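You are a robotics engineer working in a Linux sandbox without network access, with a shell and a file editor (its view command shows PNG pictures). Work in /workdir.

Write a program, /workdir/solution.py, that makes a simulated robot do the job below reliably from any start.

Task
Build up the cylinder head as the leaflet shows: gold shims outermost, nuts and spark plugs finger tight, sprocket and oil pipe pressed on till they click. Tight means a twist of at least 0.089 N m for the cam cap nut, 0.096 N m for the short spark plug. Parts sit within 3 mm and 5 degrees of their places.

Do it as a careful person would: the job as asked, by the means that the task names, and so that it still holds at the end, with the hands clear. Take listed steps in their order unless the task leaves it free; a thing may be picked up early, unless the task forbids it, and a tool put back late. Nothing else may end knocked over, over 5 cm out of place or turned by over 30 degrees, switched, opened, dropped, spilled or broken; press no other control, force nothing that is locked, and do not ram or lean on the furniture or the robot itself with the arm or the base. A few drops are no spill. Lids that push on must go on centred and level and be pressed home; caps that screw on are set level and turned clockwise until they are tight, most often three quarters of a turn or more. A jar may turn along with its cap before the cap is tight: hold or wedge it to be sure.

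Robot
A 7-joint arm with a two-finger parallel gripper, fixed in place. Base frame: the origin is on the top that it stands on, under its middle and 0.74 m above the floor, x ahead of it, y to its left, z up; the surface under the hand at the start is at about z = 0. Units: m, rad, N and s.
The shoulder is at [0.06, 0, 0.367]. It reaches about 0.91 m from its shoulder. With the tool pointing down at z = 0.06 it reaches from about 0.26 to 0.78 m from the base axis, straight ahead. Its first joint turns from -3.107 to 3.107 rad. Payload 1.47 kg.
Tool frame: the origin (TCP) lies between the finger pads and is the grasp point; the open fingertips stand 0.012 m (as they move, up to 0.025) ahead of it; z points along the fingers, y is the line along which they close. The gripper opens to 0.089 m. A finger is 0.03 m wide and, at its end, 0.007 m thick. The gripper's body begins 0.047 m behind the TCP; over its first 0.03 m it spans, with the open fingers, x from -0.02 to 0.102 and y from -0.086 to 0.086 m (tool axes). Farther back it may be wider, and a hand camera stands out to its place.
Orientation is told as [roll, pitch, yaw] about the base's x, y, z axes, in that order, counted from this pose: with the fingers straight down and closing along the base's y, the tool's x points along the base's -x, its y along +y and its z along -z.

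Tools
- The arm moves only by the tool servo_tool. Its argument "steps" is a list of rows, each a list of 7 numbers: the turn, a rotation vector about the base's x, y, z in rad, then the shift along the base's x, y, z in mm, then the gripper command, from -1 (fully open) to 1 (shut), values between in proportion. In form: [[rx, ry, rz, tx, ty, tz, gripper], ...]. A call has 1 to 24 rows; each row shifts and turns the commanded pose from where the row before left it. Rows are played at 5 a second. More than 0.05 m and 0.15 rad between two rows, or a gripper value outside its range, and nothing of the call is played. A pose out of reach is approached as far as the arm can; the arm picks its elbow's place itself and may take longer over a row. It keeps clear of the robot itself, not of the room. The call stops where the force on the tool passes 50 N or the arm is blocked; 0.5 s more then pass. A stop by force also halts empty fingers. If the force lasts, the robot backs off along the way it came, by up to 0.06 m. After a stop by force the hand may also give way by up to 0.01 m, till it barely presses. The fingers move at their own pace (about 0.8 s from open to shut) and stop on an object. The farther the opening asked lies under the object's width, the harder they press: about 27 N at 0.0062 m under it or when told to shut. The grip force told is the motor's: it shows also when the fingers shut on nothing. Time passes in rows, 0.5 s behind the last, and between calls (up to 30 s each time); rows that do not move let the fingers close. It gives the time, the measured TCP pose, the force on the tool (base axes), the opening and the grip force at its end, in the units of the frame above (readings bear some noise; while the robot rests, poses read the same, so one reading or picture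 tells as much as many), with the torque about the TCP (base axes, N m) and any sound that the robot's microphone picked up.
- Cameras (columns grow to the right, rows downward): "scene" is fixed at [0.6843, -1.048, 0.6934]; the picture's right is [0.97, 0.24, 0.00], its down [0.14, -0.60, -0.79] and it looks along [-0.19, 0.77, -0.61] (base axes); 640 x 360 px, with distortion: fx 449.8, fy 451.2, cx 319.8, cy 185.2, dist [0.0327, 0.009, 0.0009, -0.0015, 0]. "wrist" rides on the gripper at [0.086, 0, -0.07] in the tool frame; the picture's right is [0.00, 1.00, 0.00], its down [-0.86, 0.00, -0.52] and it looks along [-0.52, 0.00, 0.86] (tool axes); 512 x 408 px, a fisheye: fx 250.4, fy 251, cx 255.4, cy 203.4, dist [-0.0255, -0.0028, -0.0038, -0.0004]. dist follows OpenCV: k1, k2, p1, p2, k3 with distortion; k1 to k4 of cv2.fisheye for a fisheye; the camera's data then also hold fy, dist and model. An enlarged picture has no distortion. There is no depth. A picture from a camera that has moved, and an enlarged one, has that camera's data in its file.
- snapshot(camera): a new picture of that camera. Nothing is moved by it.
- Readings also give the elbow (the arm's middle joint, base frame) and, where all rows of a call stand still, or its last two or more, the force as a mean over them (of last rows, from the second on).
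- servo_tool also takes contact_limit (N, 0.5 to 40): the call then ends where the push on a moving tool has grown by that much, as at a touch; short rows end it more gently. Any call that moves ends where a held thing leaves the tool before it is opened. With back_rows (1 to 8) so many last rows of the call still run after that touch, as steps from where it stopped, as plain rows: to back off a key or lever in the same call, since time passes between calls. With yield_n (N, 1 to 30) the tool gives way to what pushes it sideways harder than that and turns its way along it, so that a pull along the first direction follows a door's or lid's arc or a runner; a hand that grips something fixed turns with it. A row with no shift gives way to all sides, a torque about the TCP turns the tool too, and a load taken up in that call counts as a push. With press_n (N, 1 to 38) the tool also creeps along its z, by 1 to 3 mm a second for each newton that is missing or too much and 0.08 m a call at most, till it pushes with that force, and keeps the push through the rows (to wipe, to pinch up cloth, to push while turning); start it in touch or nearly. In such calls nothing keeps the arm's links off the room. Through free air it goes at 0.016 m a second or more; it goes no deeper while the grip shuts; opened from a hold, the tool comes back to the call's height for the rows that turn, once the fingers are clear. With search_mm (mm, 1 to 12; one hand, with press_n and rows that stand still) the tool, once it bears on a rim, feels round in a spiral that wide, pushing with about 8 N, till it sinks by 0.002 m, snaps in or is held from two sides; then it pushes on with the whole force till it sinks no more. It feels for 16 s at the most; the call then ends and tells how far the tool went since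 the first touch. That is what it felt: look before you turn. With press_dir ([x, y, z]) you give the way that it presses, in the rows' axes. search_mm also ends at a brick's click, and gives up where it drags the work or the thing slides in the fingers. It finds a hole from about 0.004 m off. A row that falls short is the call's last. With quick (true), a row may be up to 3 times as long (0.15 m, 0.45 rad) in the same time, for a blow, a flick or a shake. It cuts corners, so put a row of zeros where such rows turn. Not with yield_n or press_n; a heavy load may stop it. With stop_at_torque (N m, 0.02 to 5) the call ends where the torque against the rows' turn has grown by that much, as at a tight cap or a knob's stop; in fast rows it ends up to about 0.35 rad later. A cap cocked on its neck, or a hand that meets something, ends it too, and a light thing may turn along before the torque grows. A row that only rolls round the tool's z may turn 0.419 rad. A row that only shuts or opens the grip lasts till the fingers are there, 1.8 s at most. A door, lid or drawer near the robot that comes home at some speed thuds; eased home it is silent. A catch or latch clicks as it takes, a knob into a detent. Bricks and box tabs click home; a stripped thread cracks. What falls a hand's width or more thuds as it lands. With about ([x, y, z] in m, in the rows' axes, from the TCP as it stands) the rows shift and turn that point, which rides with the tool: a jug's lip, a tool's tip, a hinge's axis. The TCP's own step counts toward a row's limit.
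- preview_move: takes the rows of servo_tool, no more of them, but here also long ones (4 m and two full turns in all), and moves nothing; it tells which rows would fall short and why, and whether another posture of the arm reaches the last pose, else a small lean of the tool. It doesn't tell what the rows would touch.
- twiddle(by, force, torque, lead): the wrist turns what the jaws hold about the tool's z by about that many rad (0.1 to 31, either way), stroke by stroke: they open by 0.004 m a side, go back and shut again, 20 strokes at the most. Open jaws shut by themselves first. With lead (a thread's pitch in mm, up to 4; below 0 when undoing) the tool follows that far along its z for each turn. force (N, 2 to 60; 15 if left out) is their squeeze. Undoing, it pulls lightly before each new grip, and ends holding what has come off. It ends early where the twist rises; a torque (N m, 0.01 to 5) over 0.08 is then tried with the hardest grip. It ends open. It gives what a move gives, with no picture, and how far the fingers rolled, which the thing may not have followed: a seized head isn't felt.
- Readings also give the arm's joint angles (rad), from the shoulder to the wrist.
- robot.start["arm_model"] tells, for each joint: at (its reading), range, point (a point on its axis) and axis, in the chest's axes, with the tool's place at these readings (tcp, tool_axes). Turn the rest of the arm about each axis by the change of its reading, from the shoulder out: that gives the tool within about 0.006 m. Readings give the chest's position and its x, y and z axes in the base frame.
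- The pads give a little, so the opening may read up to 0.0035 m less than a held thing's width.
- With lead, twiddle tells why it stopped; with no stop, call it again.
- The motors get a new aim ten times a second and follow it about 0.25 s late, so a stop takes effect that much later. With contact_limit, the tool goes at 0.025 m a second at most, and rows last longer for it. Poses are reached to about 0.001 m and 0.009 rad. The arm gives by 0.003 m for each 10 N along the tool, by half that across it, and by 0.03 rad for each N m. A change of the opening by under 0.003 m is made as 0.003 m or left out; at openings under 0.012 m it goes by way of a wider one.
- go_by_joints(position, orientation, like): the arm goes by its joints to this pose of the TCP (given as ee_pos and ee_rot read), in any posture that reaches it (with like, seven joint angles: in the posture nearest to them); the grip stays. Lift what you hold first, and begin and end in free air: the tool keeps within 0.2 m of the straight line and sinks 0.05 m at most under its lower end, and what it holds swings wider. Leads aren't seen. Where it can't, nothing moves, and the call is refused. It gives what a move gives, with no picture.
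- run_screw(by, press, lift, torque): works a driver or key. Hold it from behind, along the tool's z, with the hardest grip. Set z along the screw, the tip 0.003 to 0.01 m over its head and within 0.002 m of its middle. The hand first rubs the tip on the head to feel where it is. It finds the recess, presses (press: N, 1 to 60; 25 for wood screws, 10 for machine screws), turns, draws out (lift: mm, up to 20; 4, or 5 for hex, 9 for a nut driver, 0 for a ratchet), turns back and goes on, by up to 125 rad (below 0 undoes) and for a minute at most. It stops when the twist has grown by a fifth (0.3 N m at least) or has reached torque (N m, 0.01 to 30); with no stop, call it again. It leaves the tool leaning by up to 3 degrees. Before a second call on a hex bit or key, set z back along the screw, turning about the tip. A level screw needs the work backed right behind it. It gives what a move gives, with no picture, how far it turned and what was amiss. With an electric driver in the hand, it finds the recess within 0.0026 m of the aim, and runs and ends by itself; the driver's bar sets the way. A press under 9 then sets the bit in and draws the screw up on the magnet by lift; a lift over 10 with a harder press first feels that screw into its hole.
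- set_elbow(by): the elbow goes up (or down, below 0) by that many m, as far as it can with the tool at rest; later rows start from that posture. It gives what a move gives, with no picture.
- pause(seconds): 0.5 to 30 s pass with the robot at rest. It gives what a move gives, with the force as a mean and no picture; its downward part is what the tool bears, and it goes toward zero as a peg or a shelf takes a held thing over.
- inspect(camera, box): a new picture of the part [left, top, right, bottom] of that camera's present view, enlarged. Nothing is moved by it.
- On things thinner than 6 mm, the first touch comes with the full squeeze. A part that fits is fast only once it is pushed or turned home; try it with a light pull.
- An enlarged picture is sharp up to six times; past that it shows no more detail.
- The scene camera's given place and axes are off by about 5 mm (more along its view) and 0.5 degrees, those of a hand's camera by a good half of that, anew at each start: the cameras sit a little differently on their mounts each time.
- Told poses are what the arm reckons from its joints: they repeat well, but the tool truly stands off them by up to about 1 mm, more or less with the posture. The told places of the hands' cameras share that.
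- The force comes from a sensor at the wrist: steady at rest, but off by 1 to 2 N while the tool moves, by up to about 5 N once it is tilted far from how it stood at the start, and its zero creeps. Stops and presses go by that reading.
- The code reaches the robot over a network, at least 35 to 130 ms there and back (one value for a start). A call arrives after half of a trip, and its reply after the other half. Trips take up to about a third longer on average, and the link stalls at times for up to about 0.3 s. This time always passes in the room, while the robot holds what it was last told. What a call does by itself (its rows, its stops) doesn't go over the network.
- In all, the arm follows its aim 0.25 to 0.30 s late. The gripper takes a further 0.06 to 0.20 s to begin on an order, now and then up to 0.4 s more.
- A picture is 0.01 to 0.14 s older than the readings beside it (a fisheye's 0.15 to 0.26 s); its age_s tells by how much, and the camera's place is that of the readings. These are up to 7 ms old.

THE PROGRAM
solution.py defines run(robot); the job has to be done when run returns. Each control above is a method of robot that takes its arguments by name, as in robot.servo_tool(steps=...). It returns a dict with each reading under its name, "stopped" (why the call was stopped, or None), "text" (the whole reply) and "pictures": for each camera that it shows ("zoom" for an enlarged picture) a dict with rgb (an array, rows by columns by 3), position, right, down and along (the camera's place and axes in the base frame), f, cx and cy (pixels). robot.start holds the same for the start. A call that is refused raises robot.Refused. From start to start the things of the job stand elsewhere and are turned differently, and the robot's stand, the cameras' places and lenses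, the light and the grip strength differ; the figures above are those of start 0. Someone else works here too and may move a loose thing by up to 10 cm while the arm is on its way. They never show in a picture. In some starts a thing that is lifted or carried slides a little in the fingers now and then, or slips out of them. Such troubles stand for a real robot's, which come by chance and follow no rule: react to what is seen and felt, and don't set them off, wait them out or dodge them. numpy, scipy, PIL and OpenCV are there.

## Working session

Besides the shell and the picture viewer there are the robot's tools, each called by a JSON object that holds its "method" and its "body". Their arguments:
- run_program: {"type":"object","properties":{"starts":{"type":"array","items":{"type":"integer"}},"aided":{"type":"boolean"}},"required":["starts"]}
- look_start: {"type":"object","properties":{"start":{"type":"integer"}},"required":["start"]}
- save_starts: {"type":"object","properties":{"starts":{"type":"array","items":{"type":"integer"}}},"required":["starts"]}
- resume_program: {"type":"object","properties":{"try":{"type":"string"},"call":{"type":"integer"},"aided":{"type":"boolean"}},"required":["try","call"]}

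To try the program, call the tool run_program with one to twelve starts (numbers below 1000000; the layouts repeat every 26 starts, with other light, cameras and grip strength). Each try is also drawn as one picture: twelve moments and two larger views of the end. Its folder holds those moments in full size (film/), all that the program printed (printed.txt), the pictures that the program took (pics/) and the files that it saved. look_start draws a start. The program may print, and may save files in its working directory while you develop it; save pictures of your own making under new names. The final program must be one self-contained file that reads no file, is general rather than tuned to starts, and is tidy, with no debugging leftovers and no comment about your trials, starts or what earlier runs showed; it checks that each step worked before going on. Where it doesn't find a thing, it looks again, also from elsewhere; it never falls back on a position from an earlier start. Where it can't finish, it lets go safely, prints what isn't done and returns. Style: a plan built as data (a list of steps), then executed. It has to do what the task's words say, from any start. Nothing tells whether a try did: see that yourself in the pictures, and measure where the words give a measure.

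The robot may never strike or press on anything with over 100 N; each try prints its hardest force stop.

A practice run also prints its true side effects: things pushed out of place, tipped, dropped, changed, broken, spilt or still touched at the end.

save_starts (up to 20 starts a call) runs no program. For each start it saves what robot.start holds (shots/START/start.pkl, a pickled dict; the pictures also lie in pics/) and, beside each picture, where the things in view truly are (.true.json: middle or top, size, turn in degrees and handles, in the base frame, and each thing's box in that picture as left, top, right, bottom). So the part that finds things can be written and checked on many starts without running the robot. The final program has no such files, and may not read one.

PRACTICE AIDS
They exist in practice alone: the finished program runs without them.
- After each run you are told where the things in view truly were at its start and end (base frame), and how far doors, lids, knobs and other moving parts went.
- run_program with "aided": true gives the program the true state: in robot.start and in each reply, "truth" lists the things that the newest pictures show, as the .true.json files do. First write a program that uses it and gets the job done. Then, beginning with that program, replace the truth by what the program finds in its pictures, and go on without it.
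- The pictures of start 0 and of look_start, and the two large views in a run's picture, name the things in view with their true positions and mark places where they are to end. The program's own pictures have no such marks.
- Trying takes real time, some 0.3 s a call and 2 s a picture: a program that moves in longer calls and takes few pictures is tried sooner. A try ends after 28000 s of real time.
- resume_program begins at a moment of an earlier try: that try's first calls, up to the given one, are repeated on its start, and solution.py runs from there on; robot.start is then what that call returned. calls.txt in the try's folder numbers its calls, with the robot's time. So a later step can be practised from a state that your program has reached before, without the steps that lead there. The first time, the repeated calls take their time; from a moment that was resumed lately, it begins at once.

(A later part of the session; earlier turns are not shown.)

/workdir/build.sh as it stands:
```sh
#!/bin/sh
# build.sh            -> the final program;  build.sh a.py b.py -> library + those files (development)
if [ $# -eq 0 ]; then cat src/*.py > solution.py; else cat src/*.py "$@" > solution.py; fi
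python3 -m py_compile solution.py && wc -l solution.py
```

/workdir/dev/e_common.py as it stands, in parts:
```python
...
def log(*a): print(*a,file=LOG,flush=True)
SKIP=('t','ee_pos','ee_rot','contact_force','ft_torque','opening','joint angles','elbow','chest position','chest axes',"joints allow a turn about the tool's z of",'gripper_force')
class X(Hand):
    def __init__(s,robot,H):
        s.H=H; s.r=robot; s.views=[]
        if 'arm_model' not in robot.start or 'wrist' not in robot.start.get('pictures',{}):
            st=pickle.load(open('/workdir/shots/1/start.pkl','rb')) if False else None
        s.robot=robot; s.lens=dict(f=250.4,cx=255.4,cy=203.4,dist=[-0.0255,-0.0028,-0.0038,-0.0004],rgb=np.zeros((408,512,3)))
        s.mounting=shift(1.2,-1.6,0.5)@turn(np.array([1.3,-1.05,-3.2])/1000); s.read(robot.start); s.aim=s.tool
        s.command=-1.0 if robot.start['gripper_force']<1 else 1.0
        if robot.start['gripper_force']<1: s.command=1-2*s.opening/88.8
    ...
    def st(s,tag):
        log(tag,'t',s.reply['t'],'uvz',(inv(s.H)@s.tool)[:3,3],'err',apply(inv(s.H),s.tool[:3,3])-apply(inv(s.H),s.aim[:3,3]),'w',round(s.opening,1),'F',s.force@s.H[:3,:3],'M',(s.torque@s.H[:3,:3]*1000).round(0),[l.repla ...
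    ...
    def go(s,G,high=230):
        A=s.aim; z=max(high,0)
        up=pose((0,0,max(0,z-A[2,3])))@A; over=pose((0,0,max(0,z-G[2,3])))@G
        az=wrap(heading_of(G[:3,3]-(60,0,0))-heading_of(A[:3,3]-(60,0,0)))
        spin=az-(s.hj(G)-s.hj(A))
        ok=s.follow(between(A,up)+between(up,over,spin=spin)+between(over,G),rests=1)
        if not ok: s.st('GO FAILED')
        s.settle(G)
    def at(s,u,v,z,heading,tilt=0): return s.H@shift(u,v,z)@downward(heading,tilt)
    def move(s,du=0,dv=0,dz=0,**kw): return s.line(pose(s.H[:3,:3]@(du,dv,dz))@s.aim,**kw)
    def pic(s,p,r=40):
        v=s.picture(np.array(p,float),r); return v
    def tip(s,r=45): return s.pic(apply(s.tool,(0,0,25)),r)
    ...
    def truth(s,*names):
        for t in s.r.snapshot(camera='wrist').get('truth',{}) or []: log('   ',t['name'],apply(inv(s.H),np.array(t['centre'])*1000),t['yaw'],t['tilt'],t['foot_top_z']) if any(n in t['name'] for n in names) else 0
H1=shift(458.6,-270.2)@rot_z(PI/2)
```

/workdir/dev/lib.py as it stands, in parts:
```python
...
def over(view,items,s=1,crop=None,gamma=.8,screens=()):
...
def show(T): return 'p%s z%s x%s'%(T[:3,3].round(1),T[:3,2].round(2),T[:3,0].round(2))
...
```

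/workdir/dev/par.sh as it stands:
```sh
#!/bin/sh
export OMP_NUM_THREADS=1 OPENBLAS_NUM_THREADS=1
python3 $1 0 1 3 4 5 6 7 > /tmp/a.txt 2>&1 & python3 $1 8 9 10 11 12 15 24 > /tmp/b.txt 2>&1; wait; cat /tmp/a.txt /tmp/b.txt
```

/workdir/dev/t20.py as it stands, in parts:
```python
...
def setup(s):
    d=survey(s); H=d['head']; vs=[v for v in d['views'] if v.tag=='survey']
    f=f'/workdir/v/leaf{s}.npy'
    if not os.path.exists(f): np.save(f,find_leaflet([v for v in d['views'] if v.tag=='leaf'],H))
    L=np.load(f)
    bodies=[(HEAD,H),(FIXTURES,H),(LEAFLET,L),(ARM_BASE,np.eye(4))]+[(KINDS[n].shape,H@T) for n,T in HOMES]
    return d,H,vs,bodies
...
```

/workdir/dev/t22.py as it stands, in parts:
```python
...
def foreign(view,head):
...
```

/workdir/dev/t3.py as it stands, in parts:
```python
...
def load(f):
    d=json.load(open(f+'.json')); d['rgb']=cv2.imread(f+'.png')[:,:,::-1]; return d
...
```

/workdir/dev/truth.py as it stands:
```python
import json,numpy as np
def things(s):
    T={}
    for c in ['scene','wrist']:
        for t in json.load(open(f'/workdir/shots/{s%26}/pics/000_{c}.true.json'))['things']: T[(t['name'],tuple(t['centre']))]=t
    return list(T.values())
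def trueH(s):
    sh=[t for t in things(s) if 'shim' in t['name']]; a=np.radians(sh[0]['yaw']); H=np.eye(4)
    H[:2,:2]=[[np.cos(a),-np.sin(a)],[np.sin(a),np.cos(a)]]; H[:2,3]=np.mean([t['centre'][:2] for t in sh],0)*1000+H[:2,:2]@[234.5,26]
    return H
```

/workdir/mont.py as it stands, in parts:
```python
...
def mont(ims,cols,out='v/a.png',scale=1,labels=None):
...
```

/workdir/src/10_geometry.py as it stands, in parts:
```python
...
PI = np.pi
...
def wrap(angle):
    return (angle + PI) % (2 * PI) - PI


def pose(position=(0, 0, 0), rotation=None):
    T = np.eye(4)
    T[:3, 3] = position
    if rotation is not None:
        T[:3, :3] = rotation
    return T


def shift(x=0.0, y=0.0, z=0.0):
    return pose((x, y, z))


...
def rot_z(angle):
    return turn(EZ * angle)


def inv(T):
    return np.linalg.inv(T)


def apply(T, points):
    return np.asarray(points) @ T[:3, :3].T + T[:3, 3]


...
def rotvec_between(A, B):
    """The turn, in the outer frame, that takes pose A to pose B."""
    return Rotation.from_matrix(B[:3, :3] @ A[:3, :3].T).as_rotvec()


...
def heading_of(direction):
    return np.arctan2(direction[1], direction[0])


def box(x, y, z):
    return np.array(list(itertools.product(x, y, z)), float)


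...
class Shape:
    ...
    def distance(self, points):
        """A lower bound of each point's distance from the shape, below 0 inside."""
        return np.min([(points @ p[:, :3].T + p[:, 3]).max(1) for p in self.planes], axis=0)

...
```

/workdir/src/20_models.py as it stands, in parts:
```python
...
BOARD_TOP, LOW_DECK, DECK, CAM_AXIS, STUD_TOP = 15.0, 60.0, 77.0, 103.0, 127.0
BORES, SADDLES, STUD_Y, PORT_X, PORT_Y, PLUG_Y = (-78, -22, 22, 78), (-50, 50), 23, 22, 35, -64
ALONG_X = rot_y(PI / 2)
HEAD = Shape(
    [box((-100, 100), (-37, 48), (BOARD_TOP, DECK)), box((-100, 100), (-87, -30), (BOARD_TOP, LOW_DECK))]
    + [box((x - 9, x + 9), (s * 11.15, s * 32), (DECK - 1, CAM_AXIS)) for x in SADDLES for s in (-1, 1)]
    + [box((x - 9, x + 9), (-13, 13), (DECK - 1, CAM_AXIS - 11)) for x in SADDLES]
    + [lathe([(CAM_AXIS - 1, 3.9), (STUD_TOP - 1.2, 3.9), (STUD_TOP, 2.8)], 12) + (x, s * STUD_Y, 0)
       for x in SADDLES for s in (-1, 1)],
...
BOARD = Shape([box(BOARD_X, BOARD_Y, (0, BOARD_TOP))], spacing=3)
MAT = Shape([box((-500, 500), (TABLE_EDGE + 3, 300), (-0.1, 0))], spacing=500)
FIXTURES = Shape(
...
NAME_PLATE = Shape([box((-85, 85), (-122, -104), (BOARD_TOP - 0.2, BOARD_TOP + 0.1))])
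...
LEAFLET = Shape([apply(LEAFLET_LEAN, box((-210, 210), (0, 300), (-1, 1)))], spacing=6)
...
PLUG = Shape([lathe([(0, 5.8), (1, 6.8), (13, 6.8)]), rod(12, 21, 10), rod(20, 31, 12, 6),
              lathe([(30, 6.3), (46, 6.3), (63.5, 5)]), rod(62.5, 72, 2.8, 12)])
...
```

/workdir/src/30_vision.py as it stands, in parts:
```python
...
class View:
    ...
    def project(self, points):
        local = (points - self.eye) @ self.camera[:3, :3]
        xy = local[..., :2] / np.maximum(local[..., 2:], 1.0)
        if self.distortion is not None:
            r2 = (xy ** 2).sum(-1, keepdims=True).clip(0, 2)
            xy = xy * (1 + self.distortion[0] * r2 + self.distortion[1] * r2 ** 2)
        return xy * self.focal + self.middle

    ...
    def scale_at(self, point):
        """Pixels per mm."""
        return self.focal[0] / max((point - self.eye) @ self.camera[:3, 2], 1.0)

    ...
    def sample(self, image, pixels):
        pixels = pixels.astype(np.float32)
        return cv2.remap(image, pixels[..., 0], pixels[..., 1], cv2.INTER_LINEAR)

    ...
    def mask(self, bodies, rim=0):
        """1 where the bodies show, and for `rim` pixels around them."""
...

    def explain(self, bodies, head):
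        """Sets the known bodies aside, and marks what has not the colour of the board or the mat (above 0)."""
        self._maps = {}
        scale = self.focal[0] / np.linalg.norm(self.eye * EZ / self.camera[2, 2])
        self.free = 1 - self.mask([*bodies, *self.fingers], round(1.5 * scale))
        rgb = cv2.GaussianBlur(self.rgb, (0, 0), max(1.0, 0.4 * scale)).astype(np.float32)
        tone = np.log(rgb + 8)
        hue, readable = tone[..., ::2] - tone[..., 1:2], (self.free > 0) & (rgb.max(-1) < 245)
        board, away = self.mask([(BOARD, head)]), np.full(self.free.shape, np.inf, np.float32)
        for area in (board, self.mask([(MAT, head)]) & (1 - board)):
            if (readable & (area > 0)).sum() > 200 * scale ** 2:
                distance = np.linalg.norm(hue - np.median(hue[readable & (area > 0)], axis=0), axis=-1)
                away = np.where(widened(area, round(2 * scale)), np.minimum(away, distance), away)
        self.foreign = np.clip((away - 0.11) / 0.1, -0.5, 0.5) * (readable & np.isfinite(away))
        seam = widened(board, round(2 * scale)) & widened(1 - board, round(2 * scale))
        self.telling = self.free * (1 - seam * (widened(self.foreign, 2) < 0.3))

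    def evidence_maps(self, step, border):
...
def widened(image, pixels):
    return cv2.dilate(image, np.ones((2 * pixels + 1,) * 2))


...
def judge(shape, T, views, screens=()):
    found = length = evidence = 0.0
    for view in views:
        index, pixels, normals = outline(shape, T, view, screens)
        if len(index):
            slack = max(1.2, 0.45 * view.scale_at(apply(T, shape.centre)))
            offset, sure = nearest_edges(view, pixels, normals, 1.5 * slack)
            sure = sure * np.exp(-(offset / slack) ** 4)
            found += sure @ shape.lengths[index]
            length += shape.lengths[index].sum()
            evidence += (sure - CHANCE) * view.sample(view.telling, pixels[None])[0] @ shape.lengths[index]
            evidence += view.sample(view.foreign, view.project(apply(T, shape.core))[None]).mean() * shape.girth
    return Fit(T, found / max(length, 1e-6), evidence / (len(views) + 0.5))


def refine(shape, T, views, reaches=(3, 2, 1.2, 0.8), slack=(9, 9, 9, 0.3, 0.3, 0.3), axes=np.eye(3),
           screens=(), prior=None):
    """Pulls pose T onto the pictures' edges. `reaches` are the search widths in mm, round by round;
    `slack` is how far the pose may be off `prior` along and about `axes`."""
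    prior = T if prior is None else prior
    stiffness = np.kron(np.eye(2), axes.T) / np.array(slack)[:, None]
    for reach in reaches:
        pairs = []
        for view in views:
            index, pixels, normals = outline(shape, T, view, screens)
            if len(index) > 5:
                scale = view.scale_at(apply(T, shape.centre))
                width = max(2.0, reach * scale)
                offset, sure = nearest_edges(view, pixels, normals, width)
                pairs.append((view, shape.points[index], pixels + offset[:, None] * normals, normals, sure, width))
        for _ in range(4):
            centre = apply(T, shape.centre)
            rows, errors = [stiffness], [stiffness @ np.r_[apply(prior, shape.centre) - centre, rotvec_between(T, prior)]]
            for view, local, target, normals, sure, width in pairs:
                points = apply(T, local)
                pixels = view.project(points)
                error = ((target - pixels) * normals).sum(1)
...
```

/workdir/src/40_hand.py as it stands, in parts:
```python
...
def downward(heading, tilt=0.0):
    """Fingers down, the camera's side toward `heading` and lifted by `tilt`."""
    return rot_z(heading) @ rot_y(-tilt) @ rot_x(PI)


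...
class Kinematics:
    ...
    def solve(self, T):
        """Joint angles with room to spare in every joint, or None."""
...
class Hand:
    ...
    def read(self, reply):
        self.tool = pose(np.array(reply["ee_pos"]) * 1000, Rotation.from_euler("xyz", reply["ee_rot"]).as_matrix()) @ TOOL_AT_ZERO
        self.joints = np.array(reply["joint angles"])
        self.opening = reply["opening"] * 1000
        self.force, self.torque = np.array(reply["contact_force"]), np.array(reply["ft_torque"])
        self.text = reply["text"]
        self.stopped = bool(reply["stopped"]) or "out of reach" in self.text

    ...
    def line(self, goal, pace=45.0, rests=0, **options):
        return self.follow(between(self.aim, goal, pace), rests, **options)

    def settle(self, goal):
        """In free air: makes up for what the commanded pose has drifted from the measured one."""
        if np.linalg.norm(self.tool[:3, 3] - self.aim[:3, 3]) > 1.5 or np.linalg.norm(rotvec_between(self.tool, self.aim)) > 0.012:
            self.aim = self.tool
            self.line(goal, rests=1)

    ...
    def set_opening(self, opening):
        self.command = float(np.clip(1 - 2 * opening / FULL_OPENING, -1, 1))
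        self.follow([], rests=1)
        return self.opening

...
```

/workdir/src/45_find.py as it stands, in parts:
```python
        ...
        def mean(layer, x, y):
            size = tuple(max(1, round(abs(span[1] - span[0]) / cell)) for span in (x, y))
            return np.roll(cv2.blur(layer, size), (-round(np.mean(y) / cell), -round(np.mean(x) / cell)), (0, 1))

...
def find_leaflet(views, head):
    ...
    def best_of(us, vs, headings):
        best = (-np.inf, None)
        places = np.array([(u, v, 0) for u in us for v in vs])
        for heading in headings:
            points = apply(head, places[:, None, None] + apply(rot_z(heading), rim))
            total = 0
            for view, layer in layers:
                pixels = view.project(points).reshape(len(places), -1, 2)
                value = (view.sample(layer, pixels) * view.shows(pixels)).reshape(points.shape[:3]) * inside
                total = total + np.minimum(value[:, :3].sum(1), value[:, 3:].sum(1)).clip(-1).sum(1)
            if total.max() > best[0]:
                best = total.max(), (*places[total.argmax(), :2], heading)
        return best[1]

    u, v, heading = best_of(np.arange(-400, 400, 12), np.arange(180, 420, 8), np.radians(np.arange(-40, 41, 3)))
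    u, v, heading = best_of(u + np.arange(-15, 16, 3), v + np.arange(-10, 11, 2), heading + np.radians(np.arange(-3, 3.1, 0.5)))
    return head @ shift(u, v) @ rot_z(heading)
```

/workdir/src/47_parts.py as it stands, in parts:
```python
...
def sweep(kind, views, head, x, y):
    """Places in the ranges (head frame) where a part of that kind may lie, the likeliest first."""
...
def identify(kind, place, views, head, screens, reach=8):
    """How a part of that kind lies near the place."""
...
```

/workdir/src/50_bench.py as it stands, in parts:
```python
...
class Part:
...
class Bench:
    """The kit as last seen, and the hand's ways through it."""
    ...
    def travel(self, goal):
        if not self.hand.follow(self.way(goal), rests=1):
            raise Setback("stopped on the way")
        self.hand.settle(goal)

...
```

```bash
cd /workdir && python3 - <<'E'
p='src/30_vision.py'; s=open(p).read()
s=s.replace("""            slack = max(1.2, 0.45 * view.scale_at(apply(T, shape.centre)))
""","""            scale = view.scale_at(apply(T, shape.centre))
            slack = max(1.2, 0.45 * scale)
""")
s=s.replace("""            evidence += view.sample(view.foreign, view.project(apply(T, shape.core))[None]).mean() * shape.girth
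""","""            around = view.mask([(shape, T)], round(4 * scale)) > view.mask([(shape, T)], round(2 * scale))
            spill = view.foreign[around].clip(0).sum() / (around.sum() + 1)
            evidence += (view.sample(view.foreign, view.project(apply(T, shape.core))[None]).mean() - 4 * spill) * shape.girth
""")
s=s.replace("""        board, away = self.mask([(BOARD, head)]), np.full(self.free.shape, np.inf, np.float32)
        for area in (board, self.mask([(MAT, head)]) & (1 - board)):
""","""        board, table = self.mask([(BOARD, head)]), self.mask([(MAT, head)])
        away, seam = np.full(board.shape, np.inf, np.float32), np.zeros_like(board)
        for area in (board, table & (1 - board)):
            seam |= widened(area, round(2 * scale)) & widened(1 - area, round(4 * scale))
""")
s=s.replace("""        seam = widened(board, round(2 * scale)) & widened(1 - board, round(2 * scale))
        self.telling = self.free * (1 - seam * (widened(self.foreign, 2) < 0.3))
""","""        near_thing = widened(cv2.blur(self.foreign, (5, 5)), round(2 * scale)) > 0.2
        self.telling = self.free * ((widened(table, round(2 * scale)) > seam) | near_thing)
""")
open(p,'w').write(s)
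p='src/20_models.py'; s=open(p).read()
s=s.replace("TABLE_EDGE + 3, 300","TABLE_EDGE + 5, 300")
open(p,'w').write(s)
p='src/47_parts.py'; s=open(p).read()
s+='''

def clearance(shape, T, bodies):
    """How far the shape is from the nearest of the bodies, below 0 where it cuts into one."""
    points, centre = apply(T, shape.skin), apply(T, shape.centre)
    near = [(other, S) for other, S in bodies if other.distance(apply(inv(S), centre[None]))[0] < shape.radius + 10]
    return min([other.distance(apply(inv(S), points)).min() for other, S in near], default=10.0)


def find_parts(wanted, views, head, bodies, x, y):
    """Looks for so many parts of each kind in the ranges (head frame) and gives those that show plainly: (kind, fit)."""
    for view in views:
        view.explain(bodies + [(NAME_PLATE, head)], head)
    fits = [(kind, identify(kind, place, views, head, bodies))
            for kind, count in wanted.items() for place in sweep(kind, views, head, x, y)[:count + 4]]
    found = []
    for kind, fit in sorted(fits, key=lambda f: -f[1].evidence / np.sqrt(f[0].shape.girth)):
        others = bodies + [(BOARD, head)] + [(k.shape, f.pose) for k, f in found]
        missing = wanted[kind] > sum(k is kind for k, _ in found)
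        if DEBUG: print('   ',kind.name,round(fit.evidence),apply(inv(head),apply(fit.pose,kind.shape.centre)).round(),fit.pose[2,:3].round(1),round(clearance(kind.shape, fit.pose, others)))
        if missing and fit.evidence > 0.1 * kind.shape.girth and clearance(kind.shape, fit.pose, others) > -4:
            found.append((kind, fit))
    return found
DEBUG=0
'''
open(p,'w').write(s)
E
cd dev && cat > t25.py <<'E'
from t20 import *
for s in map(int,sys.argv[1:]):
    d,H,vs,bodies=setup(s); t=time.time()
    F=find_parts({KINDS[n]:KINDS[n].count for n in ('plug','tappet','nut','cap')},vs,H,bodies,(-400,400),(-170,230))
    out=[]
    for k,f in sorted(F,key=lambda f:f[0].name):
        tr=[t for t in things(s) if t['name'].split()[-1]==k.name]
        c=apply(f.pose,k.shape.centre); tilt=np.degrees(np.arccos(f.pose[2,2].clip(-1,1)))
        m=[t for t in tr if np.linalg.norm(np.array(t['centre'])*1000-c)<12]
        e,dt=(np.linalg.norm(np.array(m[0]['centre'])*1000-c),tilt-m[0]['tilt']) if m else (0,0)
        out.append('%s%.0f%s'%(k.name[0],f.evidence,('' if e<2.5 and abs(dt)<4 else '*e%.0f,t%d'%(e,dt)) if m else '(%d,%d,%d t%d)'%(*apply(inv(H),c),tilt)))
    print(s,len(F),'%.0fs'%(time.time()-t),' '.join(out),flush=True)
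    pickle.dump([(k.name,f.pose) for k,f in F],open(f'/workdir/v/parts{s}.pkl','wb'))
E
./par.sh t25.py; cat > t26.py <<'E'
from t20 import *
ims=[]
for s in (0,1,3,4,5,6,7,8,9,10,11,12,15,24):
    d,H,vs,bodies=setup(s); L=bodies[2][1]; print(s,(inv(H)@L)[:2,3].round(),round(np.degrees(heading_of((inv(H)@L)[:,0]))),end='; ')
    ims.append(over([v for v in d['views'] if v.tag=='leaf'][1],[(LEAFLET,L)],s=.6))
mont(ims,5,'../v/a.png')
E
python3 t26.py
```

```text
0 12 41s c193 c186 n64 n60 n35 n28 p102(199,140,25 t89) p66(341,-10,25 t92) t76 t64 t52 t51
1 12 41s c238 c169 n75 n68 n46 n40 p112(306,-142,9 t94) p106(189,-124,25 t89) t74 t67 t52 t49
3 11 38s c188*e4,t-4 c164 n53 n44 n41 p88(139,-97,23 t88) p69(154,-31,24 t87) t67 t63 t62 t45
4 10 35s c238 n69 n64 n55 n33 p111(163,93,26 t88) t90 t61*e3,t0 t60 t60
5 11 32s c219 c118 n53 n52 n43 n42 p54(182,61,25 t86) t93 t91 t46 t46
6 11 31s c220 c144 n64 n61 n39 p153(-27,-144,8 t91) p85(286,-107,25 t85) t88 t81 t80 t43
7 12 37s c182 c180 n58 n57 n53 n44 p106(150,-70,25 t89) p66(193,-12,24 t87) t85 t48 t34 t24
8 12 38s c231 c131 n73 n73 n57 n29 p140(178,-14,23 t90) p129(210,-117,24 t91) t95 t60 t49*e3,t0 t42*e3,t0
9 12 35s c194 c68 n56 n55 n48 n35 p91(366,-76,11 t87) p80(262,143,24 t91) t82 t65 t64 t37
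10 12 38s c143 c125 n63 n56 n53 n53 p83(217,194,10 t89) p46(189,54,25 t90) t62 t53 t46 t27
11 11 36s c169 n33 n33 n25 n16 p137(-6,-143,10 t90) p64(259,-114,24 t86) t87 t75 t70 t42
12 11 38s c158 c36(190,164,24 t179) n58 n53 n43 n38 p92(276,-115,24 t91) t79 t77 t70 t69
15 12 35s c211 c190 n60 n50 n42 n39 p102(108,-131,18 t67) p80(224,130,23 t92) t89 t71 t40 t39
24 11 38s c234 c163 n64 n60 n51 p90(107,84,24 t90) p69(154,33,25 t89) t69 t63 t57 t55
0 [-91. 252.] -10; 1 [-94. 238.] 12; 3 [-109.  262.] -16; 4 [ 65. 262.] 13; 5 [ 59. 264.] -4; 6 [119. 236.] -2; 7 [-67. 270.] -4; 8 [-112.  224.] 2; 9 [ 98. 250.] 14; 10 [-76. 248.] 1; 11 [ 65. 238.] 6; 12 [179. 178.] -7; 15 [ 38. 252.] -14; 24 [-106.  244.] -2; 
```

View /workdir/v/a.png

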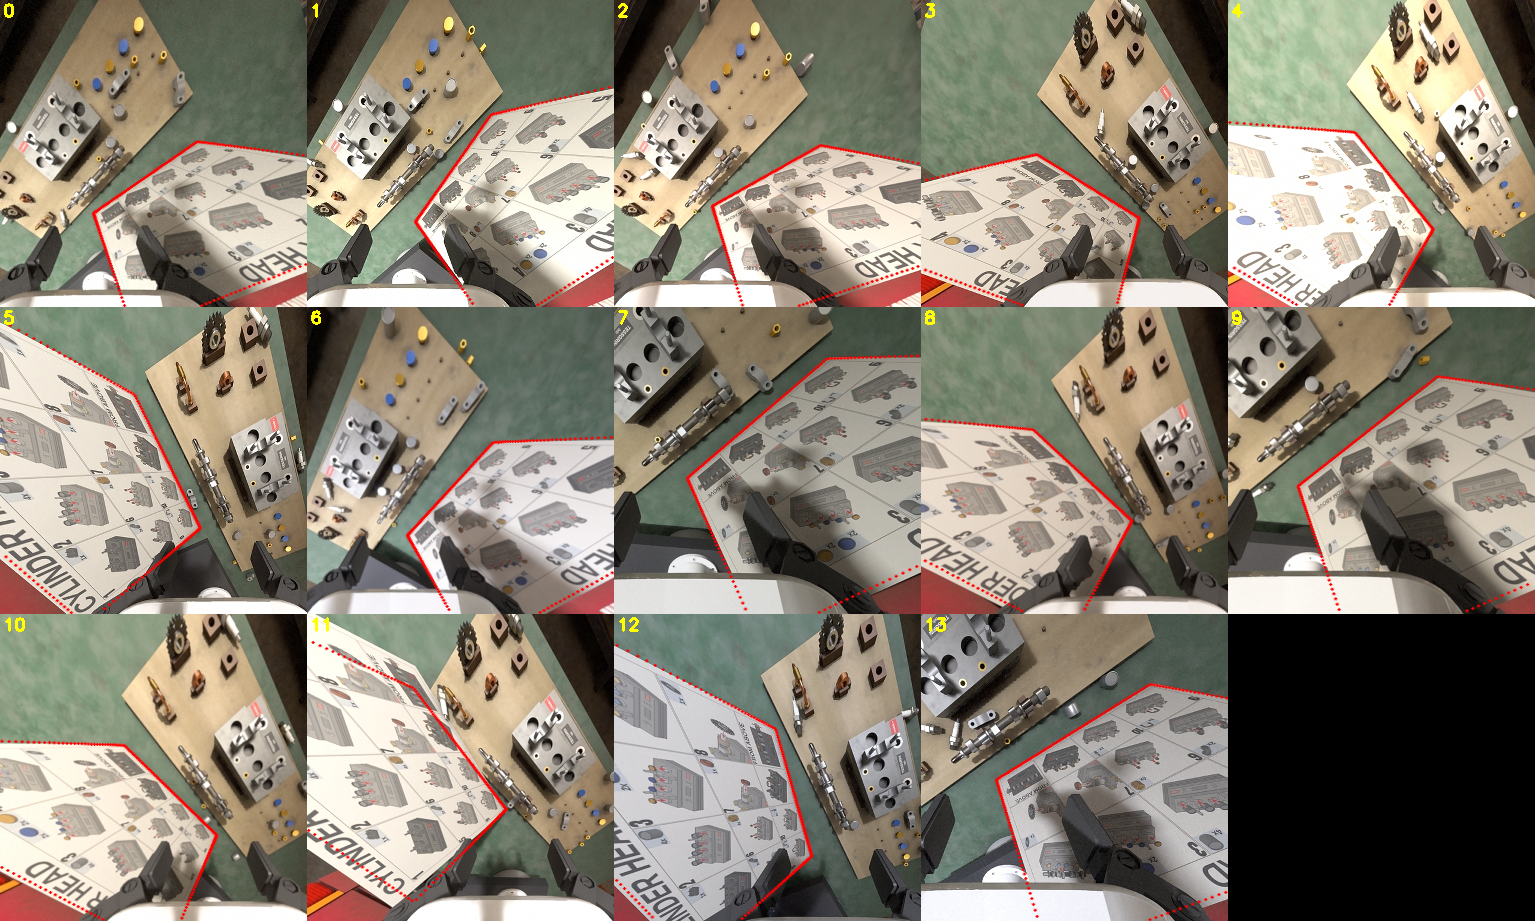

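```bash
cd /workdir/dev && sed 's/^for s in map/DEBUG=1\nimport lib; lib.DEBUG=1\nfor s in map/' t25.py > t25d.py && export OMP_NUM_THREADS=1; (python3 t25d.py 3 4 5 > /tmp/a.txt &  python3 t25d.py 6 11 24 > /tmp/b.txt; wait); cat /tmp/a.txt /tmp/b.txt | awk '{ if ($1=="cap"||$1=="plug"||$1=="nut"||$1=="tappet") { if ($2>10 && ($NF<-3 || $2<30)) print } else print }' | cut -c1-110
```

```text
    plug 17 [-131. -150.   24.] [-0.8  0.5 -0.2] -7
    plug 14 [123. -83.  25.] [-0.9  0.5  0.1] -6
3 11 38s c188*e4,t-4 c164 n53 n44 n41 p88(139,-97,23 t88) p69(154,-31,24 t87) t67 t63 t62 t45
    cap 195 [-326.  178.   18.] [-0.3 -0.   0.9] -5
    plug 106 [ 261. -116.   20.] [-0.9  0.5  0.1] -7
    cap 37 [ 257. -116.   17.] [ 0.3  0.1 -1. ] -7
4 10 35s c238 n69 n64 n55 n33 p111(163,93,26 t88) t90 t61*e3,t0 t60 t60
5 11 35s c219 c118 n53 n52 n43 n42 p54(182,61,25 t86) t93 t91 t46 t46
    cap 19 [ -34. -142.   10.] [ 0.  0. -1.] -4
6 11 35s c220 c144 n64 n61 n39 p153(-27,-144,8 t91) p85(286,-107,25 t85) t88 t81 t80 t43
    cap 177 [-341.  134.   20.] [ 0.3 -0.   0.9] -5
    cap 65 [  -6. -141.    9.] [ 0. -0.  1.] -5
    cap 54 [ 257. -118.   24.] [-0. -0.  1.] -5
    nut 25 [ 57. 159.  22.] [-0.  0.  1.] 0
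    nut 16 [-258.   32.   21.] [-0.  0.  1.] 0
    nut 13 [ 271. -114.   22.] [-0.9  0.5  0. ] -5
    tappet 15 [  12. -137.   13.] [-0.9  0.5  0. ] -6
11 11 35s c169 n33 n33 n25 n16 p137(-6,-143,10 t90) p64(259,-114,24 t86) t87 t75 t70 t42
    plug 18 [-151. -169.   15.] [-0.9  0.5  0.1] -5
    cap 11 [-155. -175.   19.] [-0.3  0.1  1. ] -8
24 11 34s c234 c163 n64 n60 n51 p90(107,84,24 t90) p69(154,33,25 t89) t69 t63 t57 t55
```

```bash
cd /workdir && python3 - <<'E'
p='src/30_vision.py'; s=open(p).read()
a=s.index("        board, table = self.mask"); b=s.index("        near_thing =")
s=s[:a]+'''        plate, board, table = (self.mask([(shape, head)]) for shape in (NAME_PLATE, BOARD, MAT))
        away, seam = np.full(board.shape, np.inf, np.float32), plate.copy()
        for area in (plate, board & (1 - plate), table & (1 - board)):
            seam |= widened(area, round(2 * scale)) & widened(1 - area, round(3 * scale))
            if (readable & (area > 0)).sum() > 200 * scale ** 2:
                distance = np.linalg.norm(hue - np.median(hue[readable & (area > 0)], axis=0), axis=-1)
                away = np.where(widened(area, round(2 * scale)), np.minimum(away, distance), away)
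        self.foreign = np.clip((away - 0.11) / 0.1, np.float32(0.5) * widened(plate, round(2 * scale)) - 0.5, 0.5) * (readable & np.isfinite(away))
'''+s[b:]
open(p,'w').write(s)
p='src/47_parts.py'; s=open(p).read()
s=s.replace("bodies + [(NAME_PLATE, head)], head","bodies, head").replace("0.1 * kind.shape.girth and clearance(kind.shape, fit.pose, others) > -4","0.06 * kind.shape.girth and clearance(kind.shape, fit.pose, others) > -0.3 * kind.shape.radius")
open(p,'w').write(s)
p='src/45_find.py'; s=open(p).read()
s=s.replace("np.arange(180, 420, 8)","np.arange(150, 400, 8)").replace("np.radians(np.arange(-40, 41, 3))","np.radians(np.arange(-30, 31, 3))")
s=s.replace("    return head @ shift(u, v) @ rot_z(heading)","    return refine(LEAFLET, head @ shift(u, v) @ rot_z(heading), views, (25, 16, 10, 6), (20, 20, 9, 0.05, 0.05, 0.05)).pose")
open(p,'w').write(s)
E
cd dev; rm ../v/leaf*.npy; ./par.sh t25.py; sed -i 's/print(s,(inv(H)@L)\[:2,3\].round(),round(np.degrees(heading_of((inv(H)@L)\[:,0\]))),end=.; .)/print(s,(inv(H)@L)[:3,3].round(),np.degrees(L[2,:2]).round(),end="; ")/; s/for s in (0,1,3,4,5,6,7,8,9,10,11,12,15,24)/for s in (0,4,5,8,12,24)/' t26.py; sed -i "s/    ims.append(over(\[v for v in d\['views'\] if v.tag=='leaf'\]\[1\],\[(LEAFLET,L)\],s=.6))/    ims+=[over(v,[(LEAFLET,L)],s=.5) for v in d['views'] if v.tag=='leaf']/; s/mont(ims,5/mont(ims,6/" t26.py; python3 t26.py
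```

```text
0 12 39s c193 c186 n64 n60 n35 n28 p103(199,140,25 t89) p66(341,-10,25 t92) t76 t64 t51 t50
1 12 40s c238 c169 n75 n68 n45 n40 p112(306,-142,9 t94) p106(189,-124,25 t89) t74 t67 t53 t50
3 12 37s c188*e4,t-4 c165 n53 n44 n41 n27 p89(139,-97,23 t88) p69(154,-31,24 t87) t67 t63 t62 t45
4 12 31s c238 c195 n69 n64 n55 n33 p114(260,-115,22 t91) p112(163,93,26 t88) t90 t62 t60 t60
5 11 32s c218 c118 n53 n52 n43 n42 p54(182,61,25 t86) t94 t91 t46 t42
6 11 32s c220 c144 n64 n61 n39 p153(-27,-144,8 t91) p88(286,-107,25 t85) t88 t82 t80 t43
7 12 36s c182 c180 n58 n57 n52 n41 p106(150,-70,25 t89) p66(193,-12,24 t87) t85 t48 t34 t24
8 12 38s c231 c131 n73 n73 n57 n29 p140(178,-14,23 t90) p128(210,-117,24 t91) t95 t60 t48*e3,t0 t41*e3,t0
9 12 36s c194 c68 n56 n55 n48 n35 p91(366,-76,11 t87) p80(262,143,24 t91) t82 t65 t65 t37
10 12 37s c143 c125 n63 n56 n53 n53 p83(217,194,10 t89) p46(189,54,25 t90) t62 t53 t46 t26
11 12 32s c176 c170 n33 n33 n25 n16 p137(-6,-143,10 t90) p65(259,-114,24 t86) t87 t75 t70 t44
12 12 33s c158 c95 n58 n53 n43 n38 p104(276,-115,24 t91) p78(287,120,28 t80) t79 t77 t70 t69
15 12 33s c212 c190 n60 n50 n42 n39 p99(108,-131,18 t68) p80(224,130,23 t92) t89 t71 t40 t39
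24 12 38s c234 c163 n64 n60 n58 n51 p90(107,84,24 t90) p69(154,33,25 t89) t69 t63 t57 t55
0 [-93. 256.  -2.] [-0.  0.]; 4 [ 66. 263.   5.] [ 0. -2.]; 5 [ 58. 264.   5.] [ 0. -2.]; 8 [-113.  225.    5.] [-0. -2.]; 12 [176. 161.   1.] [ 2. -1.]; 24 [-108.  247.   -2.] [ 0. -1.]; 
```

View /workdir/v/a.png

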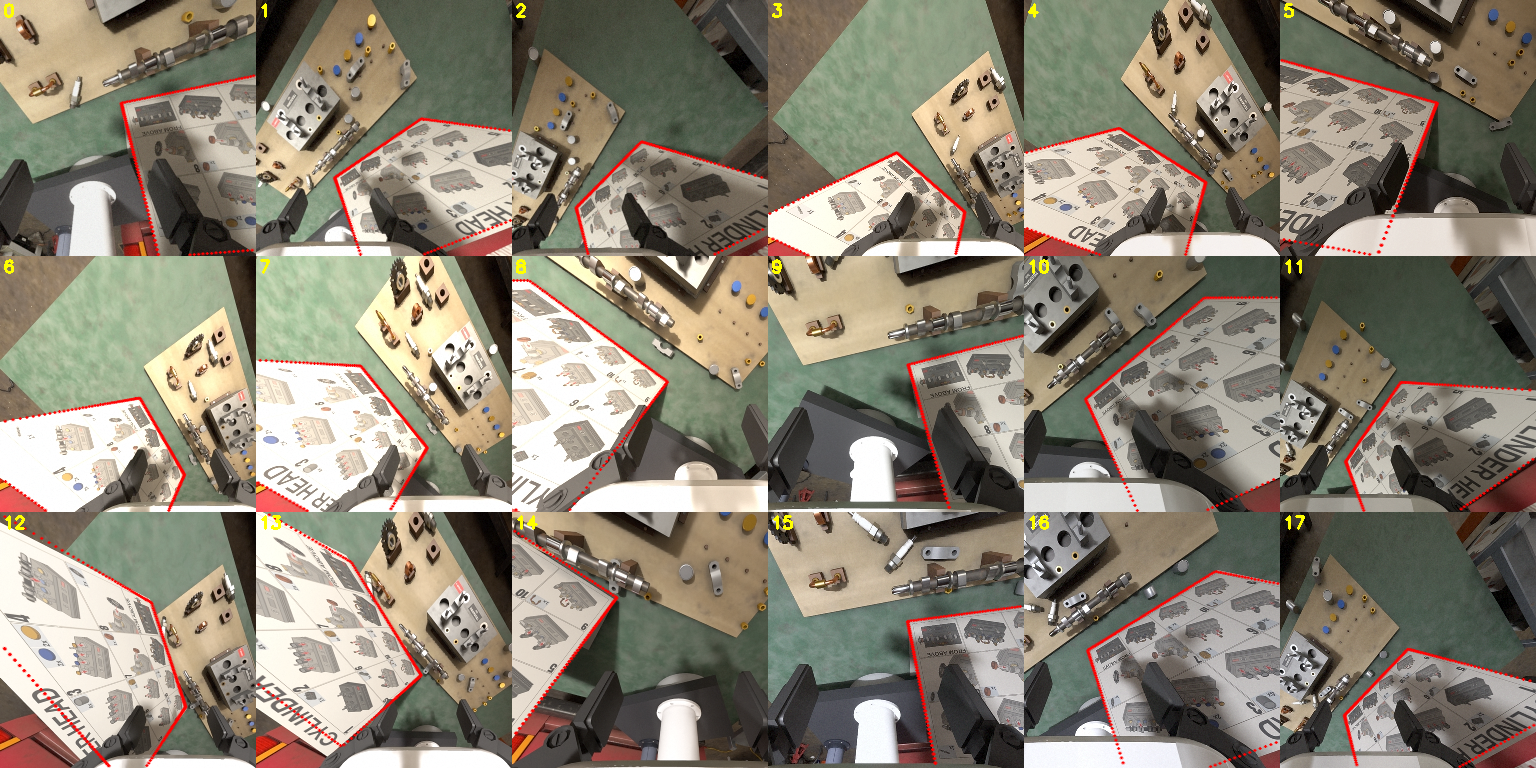

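```bash
cd /workdir && python3 - <<'E'
p='src/45_find.py'; s=open(p).read()
s=s.replace("""        places = np.array([(u, v, 0) for u in us for v in vs])
""","""        places = box(us, vs, (0, BOARD_TOP))
""").replace("(*places[total.argmax(), :2], heading)","(*places[total.argmax()], heading)").replace("    u, v, heading = best_of","    u, v, z, heading = best_of").replace("head @ shift(u, v) @ rot_z(heading), views, (25, 16, 10, 6), (20, 20, 9, 0.05, 0.05, 0.05)","head @ shift(u, v, z) @ rot_z(heading), views, (25, 16, 10, 6), (20, 20, 9, 0.03, 0.03, 0.05)")
open(p,'w').write(s)
E
cd dev; rm ../v/leaf*.npy; cat > t27.py <<'E'
from t20 import *
for s in (12,0,4):
    d,H,vs,bodies=setup(s); L=bodies[2][1]; print(s,(inv(H)@L)[:3,3].round(),np.degrees(L[2,:2]).round(),judge(LEAFLET,L,[v for v in d['views'] if v.tag=='leaf']).match)
d,H,vs,bodies=setup(1); arm=Kinematics(d['start']); H1=shift(458.6,-270.2)@rot_z(PI/2)
for n,T in pickle.load(open('/workdir/v/parts1.pkl','rb')):
    if n=='plug': print(show(inv(H1)@T))
for hd in range(0,360,30):
    print(hd,[ 'ok' if arm.solve(H1@shift(u,-64,105)@downward(np.radians(hd),np.radians(t))) is not None else '--' for u in (-50,50) for t in (60,75,90)],[ 'ok' if arm.solve(H1@shift(210,-84,70)@downward(np.radians(hd),np.radians(t))) is not None else '--' for t in (60,75)])
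E
python3 t27.py; tail -25 /workdir/runs/012_start1/log.txt | cut -c1-170
```

```text
12 [174. 159.  20.] [ 1. -5.] 0.8457973054979872
0 [-93. 256.  -2.] [-0.  0.] 0.7415641615450935
4 [ 66. 263.   5.] [ 0. -2.] 0.8889185859219889
p[ 341.7 -139.1   12. ] z[-0.99 -0.11 -0.08] x[ 0.13 -0.5  -0.86]
p[176.  -91.6  25.3] z[ 0.37 -0.93  0.  ] x[ 0.46  0.19 -0.87]
0 ['--', '--', '--', 'ok', 'ok', '--'] ['ok', 'ok']
30 ['--', '--', '--', '--', '--', '--'] ['ok', '--']
60 ['--', '--', '--', '--', '--', '--'] ['--', '--']
90 ['--', '--', '--', '--', '--', '--'] ['--', '--']
120 ['ok', '--', '--', 'ok', '--', '--'] ['ok', '--']
150 ['ok', 'ok', 'ok', 'ok', 'ok', 'ok'] ['ok', 'ok']
180 ['ok', '--', '--', 'ok', '--', '--'] ['ok', 'ok']
210 ['--', '--', '--', '--', '--', '--'] ['--', '--']
240 ['ok', 'ok', '--', 'ok', '--', '--'] ['--', '--']
270 ['--', '--', '--', '--', '--', '--'] ['ok', '--']
300 ['ok', 'ok', '--', 'ok', '--', '--'] ['--', '--']
330 ['ok', 'ok', 'ok', 'ok', 'ok', 'ok'] ['ok', '--']
on t 491.8 uvz [109.6   0.1 124.1] err [0. 0. 0.] w 28.0 F [ 1.2  0.6 -0.7] M [ 30. -40.  10.] ['stopped in row 9: TOUCH']
    thrust spacer [109.2  -0.4 103. ] -3.0 90 [0.088, 0.117]
    thrust spacer [109.2   0.6 102. ] -180.0 90 [0.088, 0.117]
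sprocket grip t 500.4 uvz [289.9   3.7  62.3] err [-0.3  0.1  0.3] w 54.8 F [-0.4  0.2  0.1] M [-20. -70.  20.] []
hover t 503.1 uvz [145.1  -0.2 117. ] err [-0.9 -0.4  0. ] w 54.8 F [-0.2  0.2 -0.6] M [-40. -30.  20.] []
on t 504.6 uvz [136.4   0.  116.9] err [0. 0. 0.] w 54.8 F [ 0.1  0.5 -0.9] M [  0. -40.  10.] ['stopped in row 4: TOUCH']
    thrust spacer [109.2   0.6 102. ] 180.0 90 [0.088, 0.117]
push t 506.5 uvz [135.1   0.2 117.1] err [0.2 0.2 0.2] w 54.8 F [ 0.3  1.9 -1.8] M [ 20. -10.   0.] []
push t 508.2 uvz [133.9   0.  117.1] err [0.5 0.  0.2] w 54.8 F [ 0.7  1.6 -0.2] M [  0. -10.   0.] []
push t 509.8 uvz [131.4   0.  117.2] err [-0.5  0.   0.3] w 54.8 F [0.7 1.9 0.4] M [ 40. -20.  10.] []
push t 511.5 uvz [130.2   0.1 117.2] err [-0.2  0.1  0.3] w 54.8 F [0.8 2.1 0.3] M [-10. -20.   0.] []
push t 513.1 uvz [128.9  -0.1 117. ] err [ 0.  -0.1  0.1] w 54.8 F [0.8 2.  0.4] M [  0. -30.  10.] []
    twin camshaft [ 19.2   0.6 103. ] 0.0 90 [0.085, 0.122]
    thrust spacer [109.2   0.6 102. ] 180.0 90 [0.088, 0.117]
ease t 514.3 uvz [129.4  -0.1 117. ] err [-1.  -0.1  0.1] w 54.8 F [-1.1  2.4  0.4] M [  0. -10.  20.] []
    thrust spacer [109.2   0.6 102. ] 180.0 90 [0.088, 0.117]
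pipe grip t 521.8 uvz [249.8  99.3  85.5] err [-0.2  0.3  0. ] w 12.8 F [0.3 0.1 0. ] M [-0. 40. 20.] []
hover t 525.0 uvz [ -0.4  35.4 143.9] err [-0.4  0.4 -0.1] w 12.8 F [ 0.  -0.1 -0.4] M [  0. -10.  20.] []
on t 527.3 uvz [ -0.7  35.1 134.8] err [0. 0. 0.] w 12.8 F [0.6 0.6 0.8] M [ 0.  0. 10.] ['stopped in row 8: TOUCH']
push t 529.3 uvz [ -0.7  35.  134.6] err [ 0.  -0.1  1.8] w 12.8 F [1.6 1.9 5.1] M [50. 10. 20.] []
push t 531.2 uvz [ -0.9  34.8 134.5] err [-0.2 -0.3  3.7] w 12.8 F [ 3.   3.6 10.2] M [ 90. -60.  20.] []
push t 533.0 uvz [ -1.   34.7 134.2] err [-0.3 -0.4  5.4] w 12.8 F [ 3.4  4.  12.1] M [ 120. -110.   20.] []
push t 534.9 uvz [ -1.2  33.1 133.7] err [-0.5 -2.   6.9] w 12.8 F [ 3.7  4.2 16.5] M [ 50. -90.  30.] []
push t 536.7 uvz [ -0.6  34.7 131.9] err [ 0.1 -0.4  7.1] w 12.8 F [ 6.1  7.2 19.4] M [ 70. -70.  20.] ['heard: snap']
push t 538.6 uvz [ -0.9  34.7 130.6] err [-0.2 -0.4  7.8] w 12.8 F [ 5.2  7.7 20.6] M [110. -90.  50.] []
```

```bash
cd /workdir && python3 - <<'E'
import pickle,json
d=pickle.load(open('shots/1/start.pkl','rb'))
open('dev/arm1.py','w').write('ARM1='+repr({k:json.loads(json.dumps(d[k],default=lambda a:a.tolist())) for k in('arm_model','chest position','chest axes')})+'\n')
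E
cat > dev/e4.py <<'E'

def run(robot):
    x=X(robot,H1); hd=PI; x.arm=Kinematics(ARM1); b=Bench(x); b.head=H1
    b.parts=[Part(KINDS['camshaft'],H1@shift(0,0,103)@ALONG_X)]+[Part(KINDS['cap'],H1@shift(u,0,103)@rot_z(PI/2)) for u in SADDLES]
    x.move(dz=20)
    x.set_opening(40); x.go(x.at(225.2,3.6,35-4+25,hd),190); x.set_opening(0)
    x.go(x.at(145,0.2,103-4+25,hd),190)
    x.move(du=-42,pace=5,contact_limit=5); x.st('on')
    x.set_opening(38); x.move(dz=50)
    x.set_opening(70); x.go(x.at(290.2,3.6,48-8+22,hd),190); x.set_opening(0); x.st('sprocket grip')
    x.go(x.at(146,0.2,103-8+22,hd),190); x.st('hover')
    x.move(du=-30,pace=5,contact_limit=8); x.st('on'); x.tip()
    for k in range(8):
        x.move(du=-1.0,pace=0.5,rests=1); x.st('push')
        if 'heard' in x.text or (x.force@H1[:3,:3])[0]>32: break
    x.truth('spacer','sprocket','twin'); x.tip(); x.aim=x.tool; x.move(du=0.3,rests=1); x.st('ease')
    x.set_opening(70); x.move(dz=60); x.truth('spacer','sprocket'); x.pic(apply(H1,(120,0,103)),50)
    b.parts+=[Part(KINDS['sprocket'],H1@shift(121,0,103)@ALONG_X)]
    a=np.array([0.37,-0.93,0]); a/=np.linalg.norm(a)
    P=H1@pose((176,-91.6,25.3))@rot_z(heading_of(a))@ALONG_X
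    x.set_opening(26)
    G=H1@pose(np.array((176,-91.6,25.3))+a*46)@downward(heading_of(a),-np.radians(30))@shift(0,0,-17)
    log('ik',x.arm.solve(G))
    b.travel(G@shift(z=-50)); x.st('pre'); v=x.pic(apply(P,PLUG.centre),50); v.explain([],H1)
    f=refine(PLUG,P,[v],slack=(5,5,.2,.003,.003,.2)); log('plug',f.match,(inv(P)@f.pose)[:3,3]); G=f.pose@inv(P)@G; P=f.pose
    x.line(G@shift(z=-30)); x.line(G,10,contact_limit=6); x.st('at'); x.set_opening(0); x.st('grip')
    g=inv(P)@x.tool; x.move(dz=60); x.st('lift'); v=x.tip(50)
    f=refine(PLUG,x.tool@inv(g),[v],slack=(2,2,2,.05,.05,.05)); log('inhand',f.match,(g@inv(x.tool)@f.pose)[:3,3],rotvec_between(x.tool@inv(g),f.pose)*57); g=inv(f.pose)@x.tool
    b.held=Part(KINDS['plug'],P); b.in_hand=inv(g)
    goal=min((H1@shift(-50,-64,66)@rot_z(k)@g for k in np.radians(np.arange(0,360,2))),key=lambda T:abs(wrap(heading_of(H1[:3,:3].T@T[:3,2])-np.radians(-30))))
    log('goal',x.arm.solve(goal))
    b.travel(shift(z=40)@goal); x.line(goal,rests=1); x.settle(goal); x.st('hover')
    v=x.pic(apply(H1,(-50,-64,80)),70)
    f=refine(PLUG,x.tool@inv(g),[v],slack=(2,2,2,.05,.05,.05)); h=refine(HEAD,H1,[v],slack=(3,3,1,.002,.002,.005),screens=[(PLUG,f.pose)])
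    d=apply(inv(h.pose),f.pose[:3,3]); log('rel',f.match,h.match,d,f.pose[:3,2]*57)
    x.move(du=-50-d[0],dv=-64-d[1],rests=1); x.pic(apply(H1,(-50,-64,70)),30)
    x.move(dz=-22,pace=2,contact_limit=4); x.st('down'); x.pic(apply(H1,(-50,-64,70)),30); x.truth('plug')
    x.set_opening(24); b.held=None; x.st('open'); x.pic(apply(H1,(-50,-64,80)),60); x.truth('plug')
    x.line(x.aim@shift(z=-50)); x.move(dz=40); x.pic(apply(H1,(-50,-64,80)),60); x.truth('plug')
    b.parts+=[Part(KINDS['plug'],H1@shift(-50,-64,58))]
    G=x.at(-50,-64,58+72+10+25,hd); b.travel(G); v=x.pic(apply(H1,(-50,-64,90)),60)
    f=refine(PLUG,H1@shift(-50,-64,58),[v],slack=(2,2,5,.1,.1,.5)); log('stands',f.match,apply(inv(H1),f.pose[:3,3]),f.pose[:3,2]*57)
    x.move(dz=-10-32,pace=10,contact_limit=5); x.st('over'); x.set_opening(0); x.st('grip')
    for k in range(6):
        x.read(robot.twiddle(by=8.0,force=15,torque=0.13,lead=1.25)); x.aim=x.tool; x.command=1-2*x.opening/88.8; x.st('twiddle'); x.pic(apply(H1,(-50,-64,70)),30); x.truth('plug')
        if 'twist' in x.text: break
    x.move(dz=60); x.pic(apply(H1,(-50,-64,80)),60)
E
./build.sh dev/arm1.py dev/e_common.py dev/e4.py
```

```text
1106 solution.py
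```

{"method": "resume_program", "body": {"try": "011_start1", "call": 136, "aided": true}}

```text
start 1: the program crashed; ended at 454 s after 2 calls; force stops 0; side effects: none; picture: runs/015_start1/film.png
truly, at the start (base frame, m): bucket tappet middle [0.395, -0.503, 0.027], turned -99.0 degrees; gold valve shim middle [0.485, -0.575, 0.025], turned 90.0 degrees; bucket tappet middle [0.369, -0.332, 0.027], turned 49.0 degrees; blue valve shim middle [0.485, -0.528, 0.025], turned 90.0 degrees; bucket tappet middle [0.299, -0.379, 0.027], turned -2.0 degrees; blue valve shim middle [0.485, -0.434, 0.025], turned 90.0 degrees; bucket tappet middle [0.583, -0.269, 0.027], turned 125.0 degrees; gold valve shim middle [0.485, -0.481, 0.025], turned 90.0 degrees; twin camshaft middle [0.327, -0.251, 0.075], turned -79.0 degrees; cam bearing cap middle [0.44, -0.428, 0.025], turned -4.0 degrees; cam bearing cap middle [0.313, -0.45, 0.025], turned 8.0 degrees; thrust spacer middle [0.455, -0.045, 0.035], turned -180.0 degrees; cam cap nut middle [0.399, -0.621, 0.007], turned -153.0 degrees; cam cap nut middle [0.438, -0.604, 0.022], turned -146.0 degrees; cam cap nut middle [0.365, -0.402, 0.022], turned 87.0 degrees; cam cap nut middle [0.593, -0.15, 0.007], turned 89.0 degrees
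truly, at the end (base frame, m): bucket tappet middle [0.458, -0.347, 0.075], turned -99.0 degrees; bucket tappet middle [0.458, -0.291, 0.075], turned 137.0 degrees; blue valve shim middle [0.458, -0.292, 0.088], turned 90.0 degrees; bucket tappet middle [0.373, -0.356, 0.027], turned -6.0 degrees; blue valve shim middle [0.458, -0.248, 0.065], turned 90.0 degrees; bucket tappet middle [0.458, -0.191, 0.075], turned 125.0 degrees; gold valve shim middle [0.458, -0.191, 0.088], turned 90.0 degrees; twin camshaft middle [0.458, -0.25, 0.103], turned 0.0 degrees; cam bearing cap middle [0.458, -0.32, 0.113], turned -90.0 degrees; cam bearing cap middle [0.458, -0.219, 0.113], turned -90.0 degrees; thrust spacer middle [0.455, -0.045, 0.035], turned 0.0 degrees; cam cap nut middle [0.399, -0.621, 0.007], turned -153.0 degrees; cam cap nut middle [0.481, -0.319, 0.126], turned 1.0 degrees; cam cap nut middle [0.435, -0.219, 0.126], turned -143.0 degrees; cam cap nut middle [0.593, -0.15, 0.007], turned 89.0 degrees; cam sprocket middle [0.455, 0.02, 0.048], turned -180.0 degrees
Traceback (most recent call last):
  File "solution.py", line 1065, in run
    x.set_opening(40); x.go(x.at(225.2,3.6,35-4+25,hd),190); x.set_opening(0)
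                       ~~~~^^^^^^^^^^^^^^^^^^^^^^^^^^^^^^^^
  File "solution.py", line 1045, in go
    ok=s.follow(between(A,up)+between(up,over,spin=spin)+between(over,G),rests=1)
                              ~~~~~~~^^^^^^^^^^^^^^^^^^^
TypeError: between() got an unexpected keyword argument 'spin'
```

```bash
cd /workdir && sed -i 's/between(up,over,spin=spin)/between(up,over,roll=s.arm.roll_between(up,over))/' dev/e_common.py && ./build.sh dev/arm1.py dev/e_common.py dev/e4.py
```

```text
1106 solution.py
```

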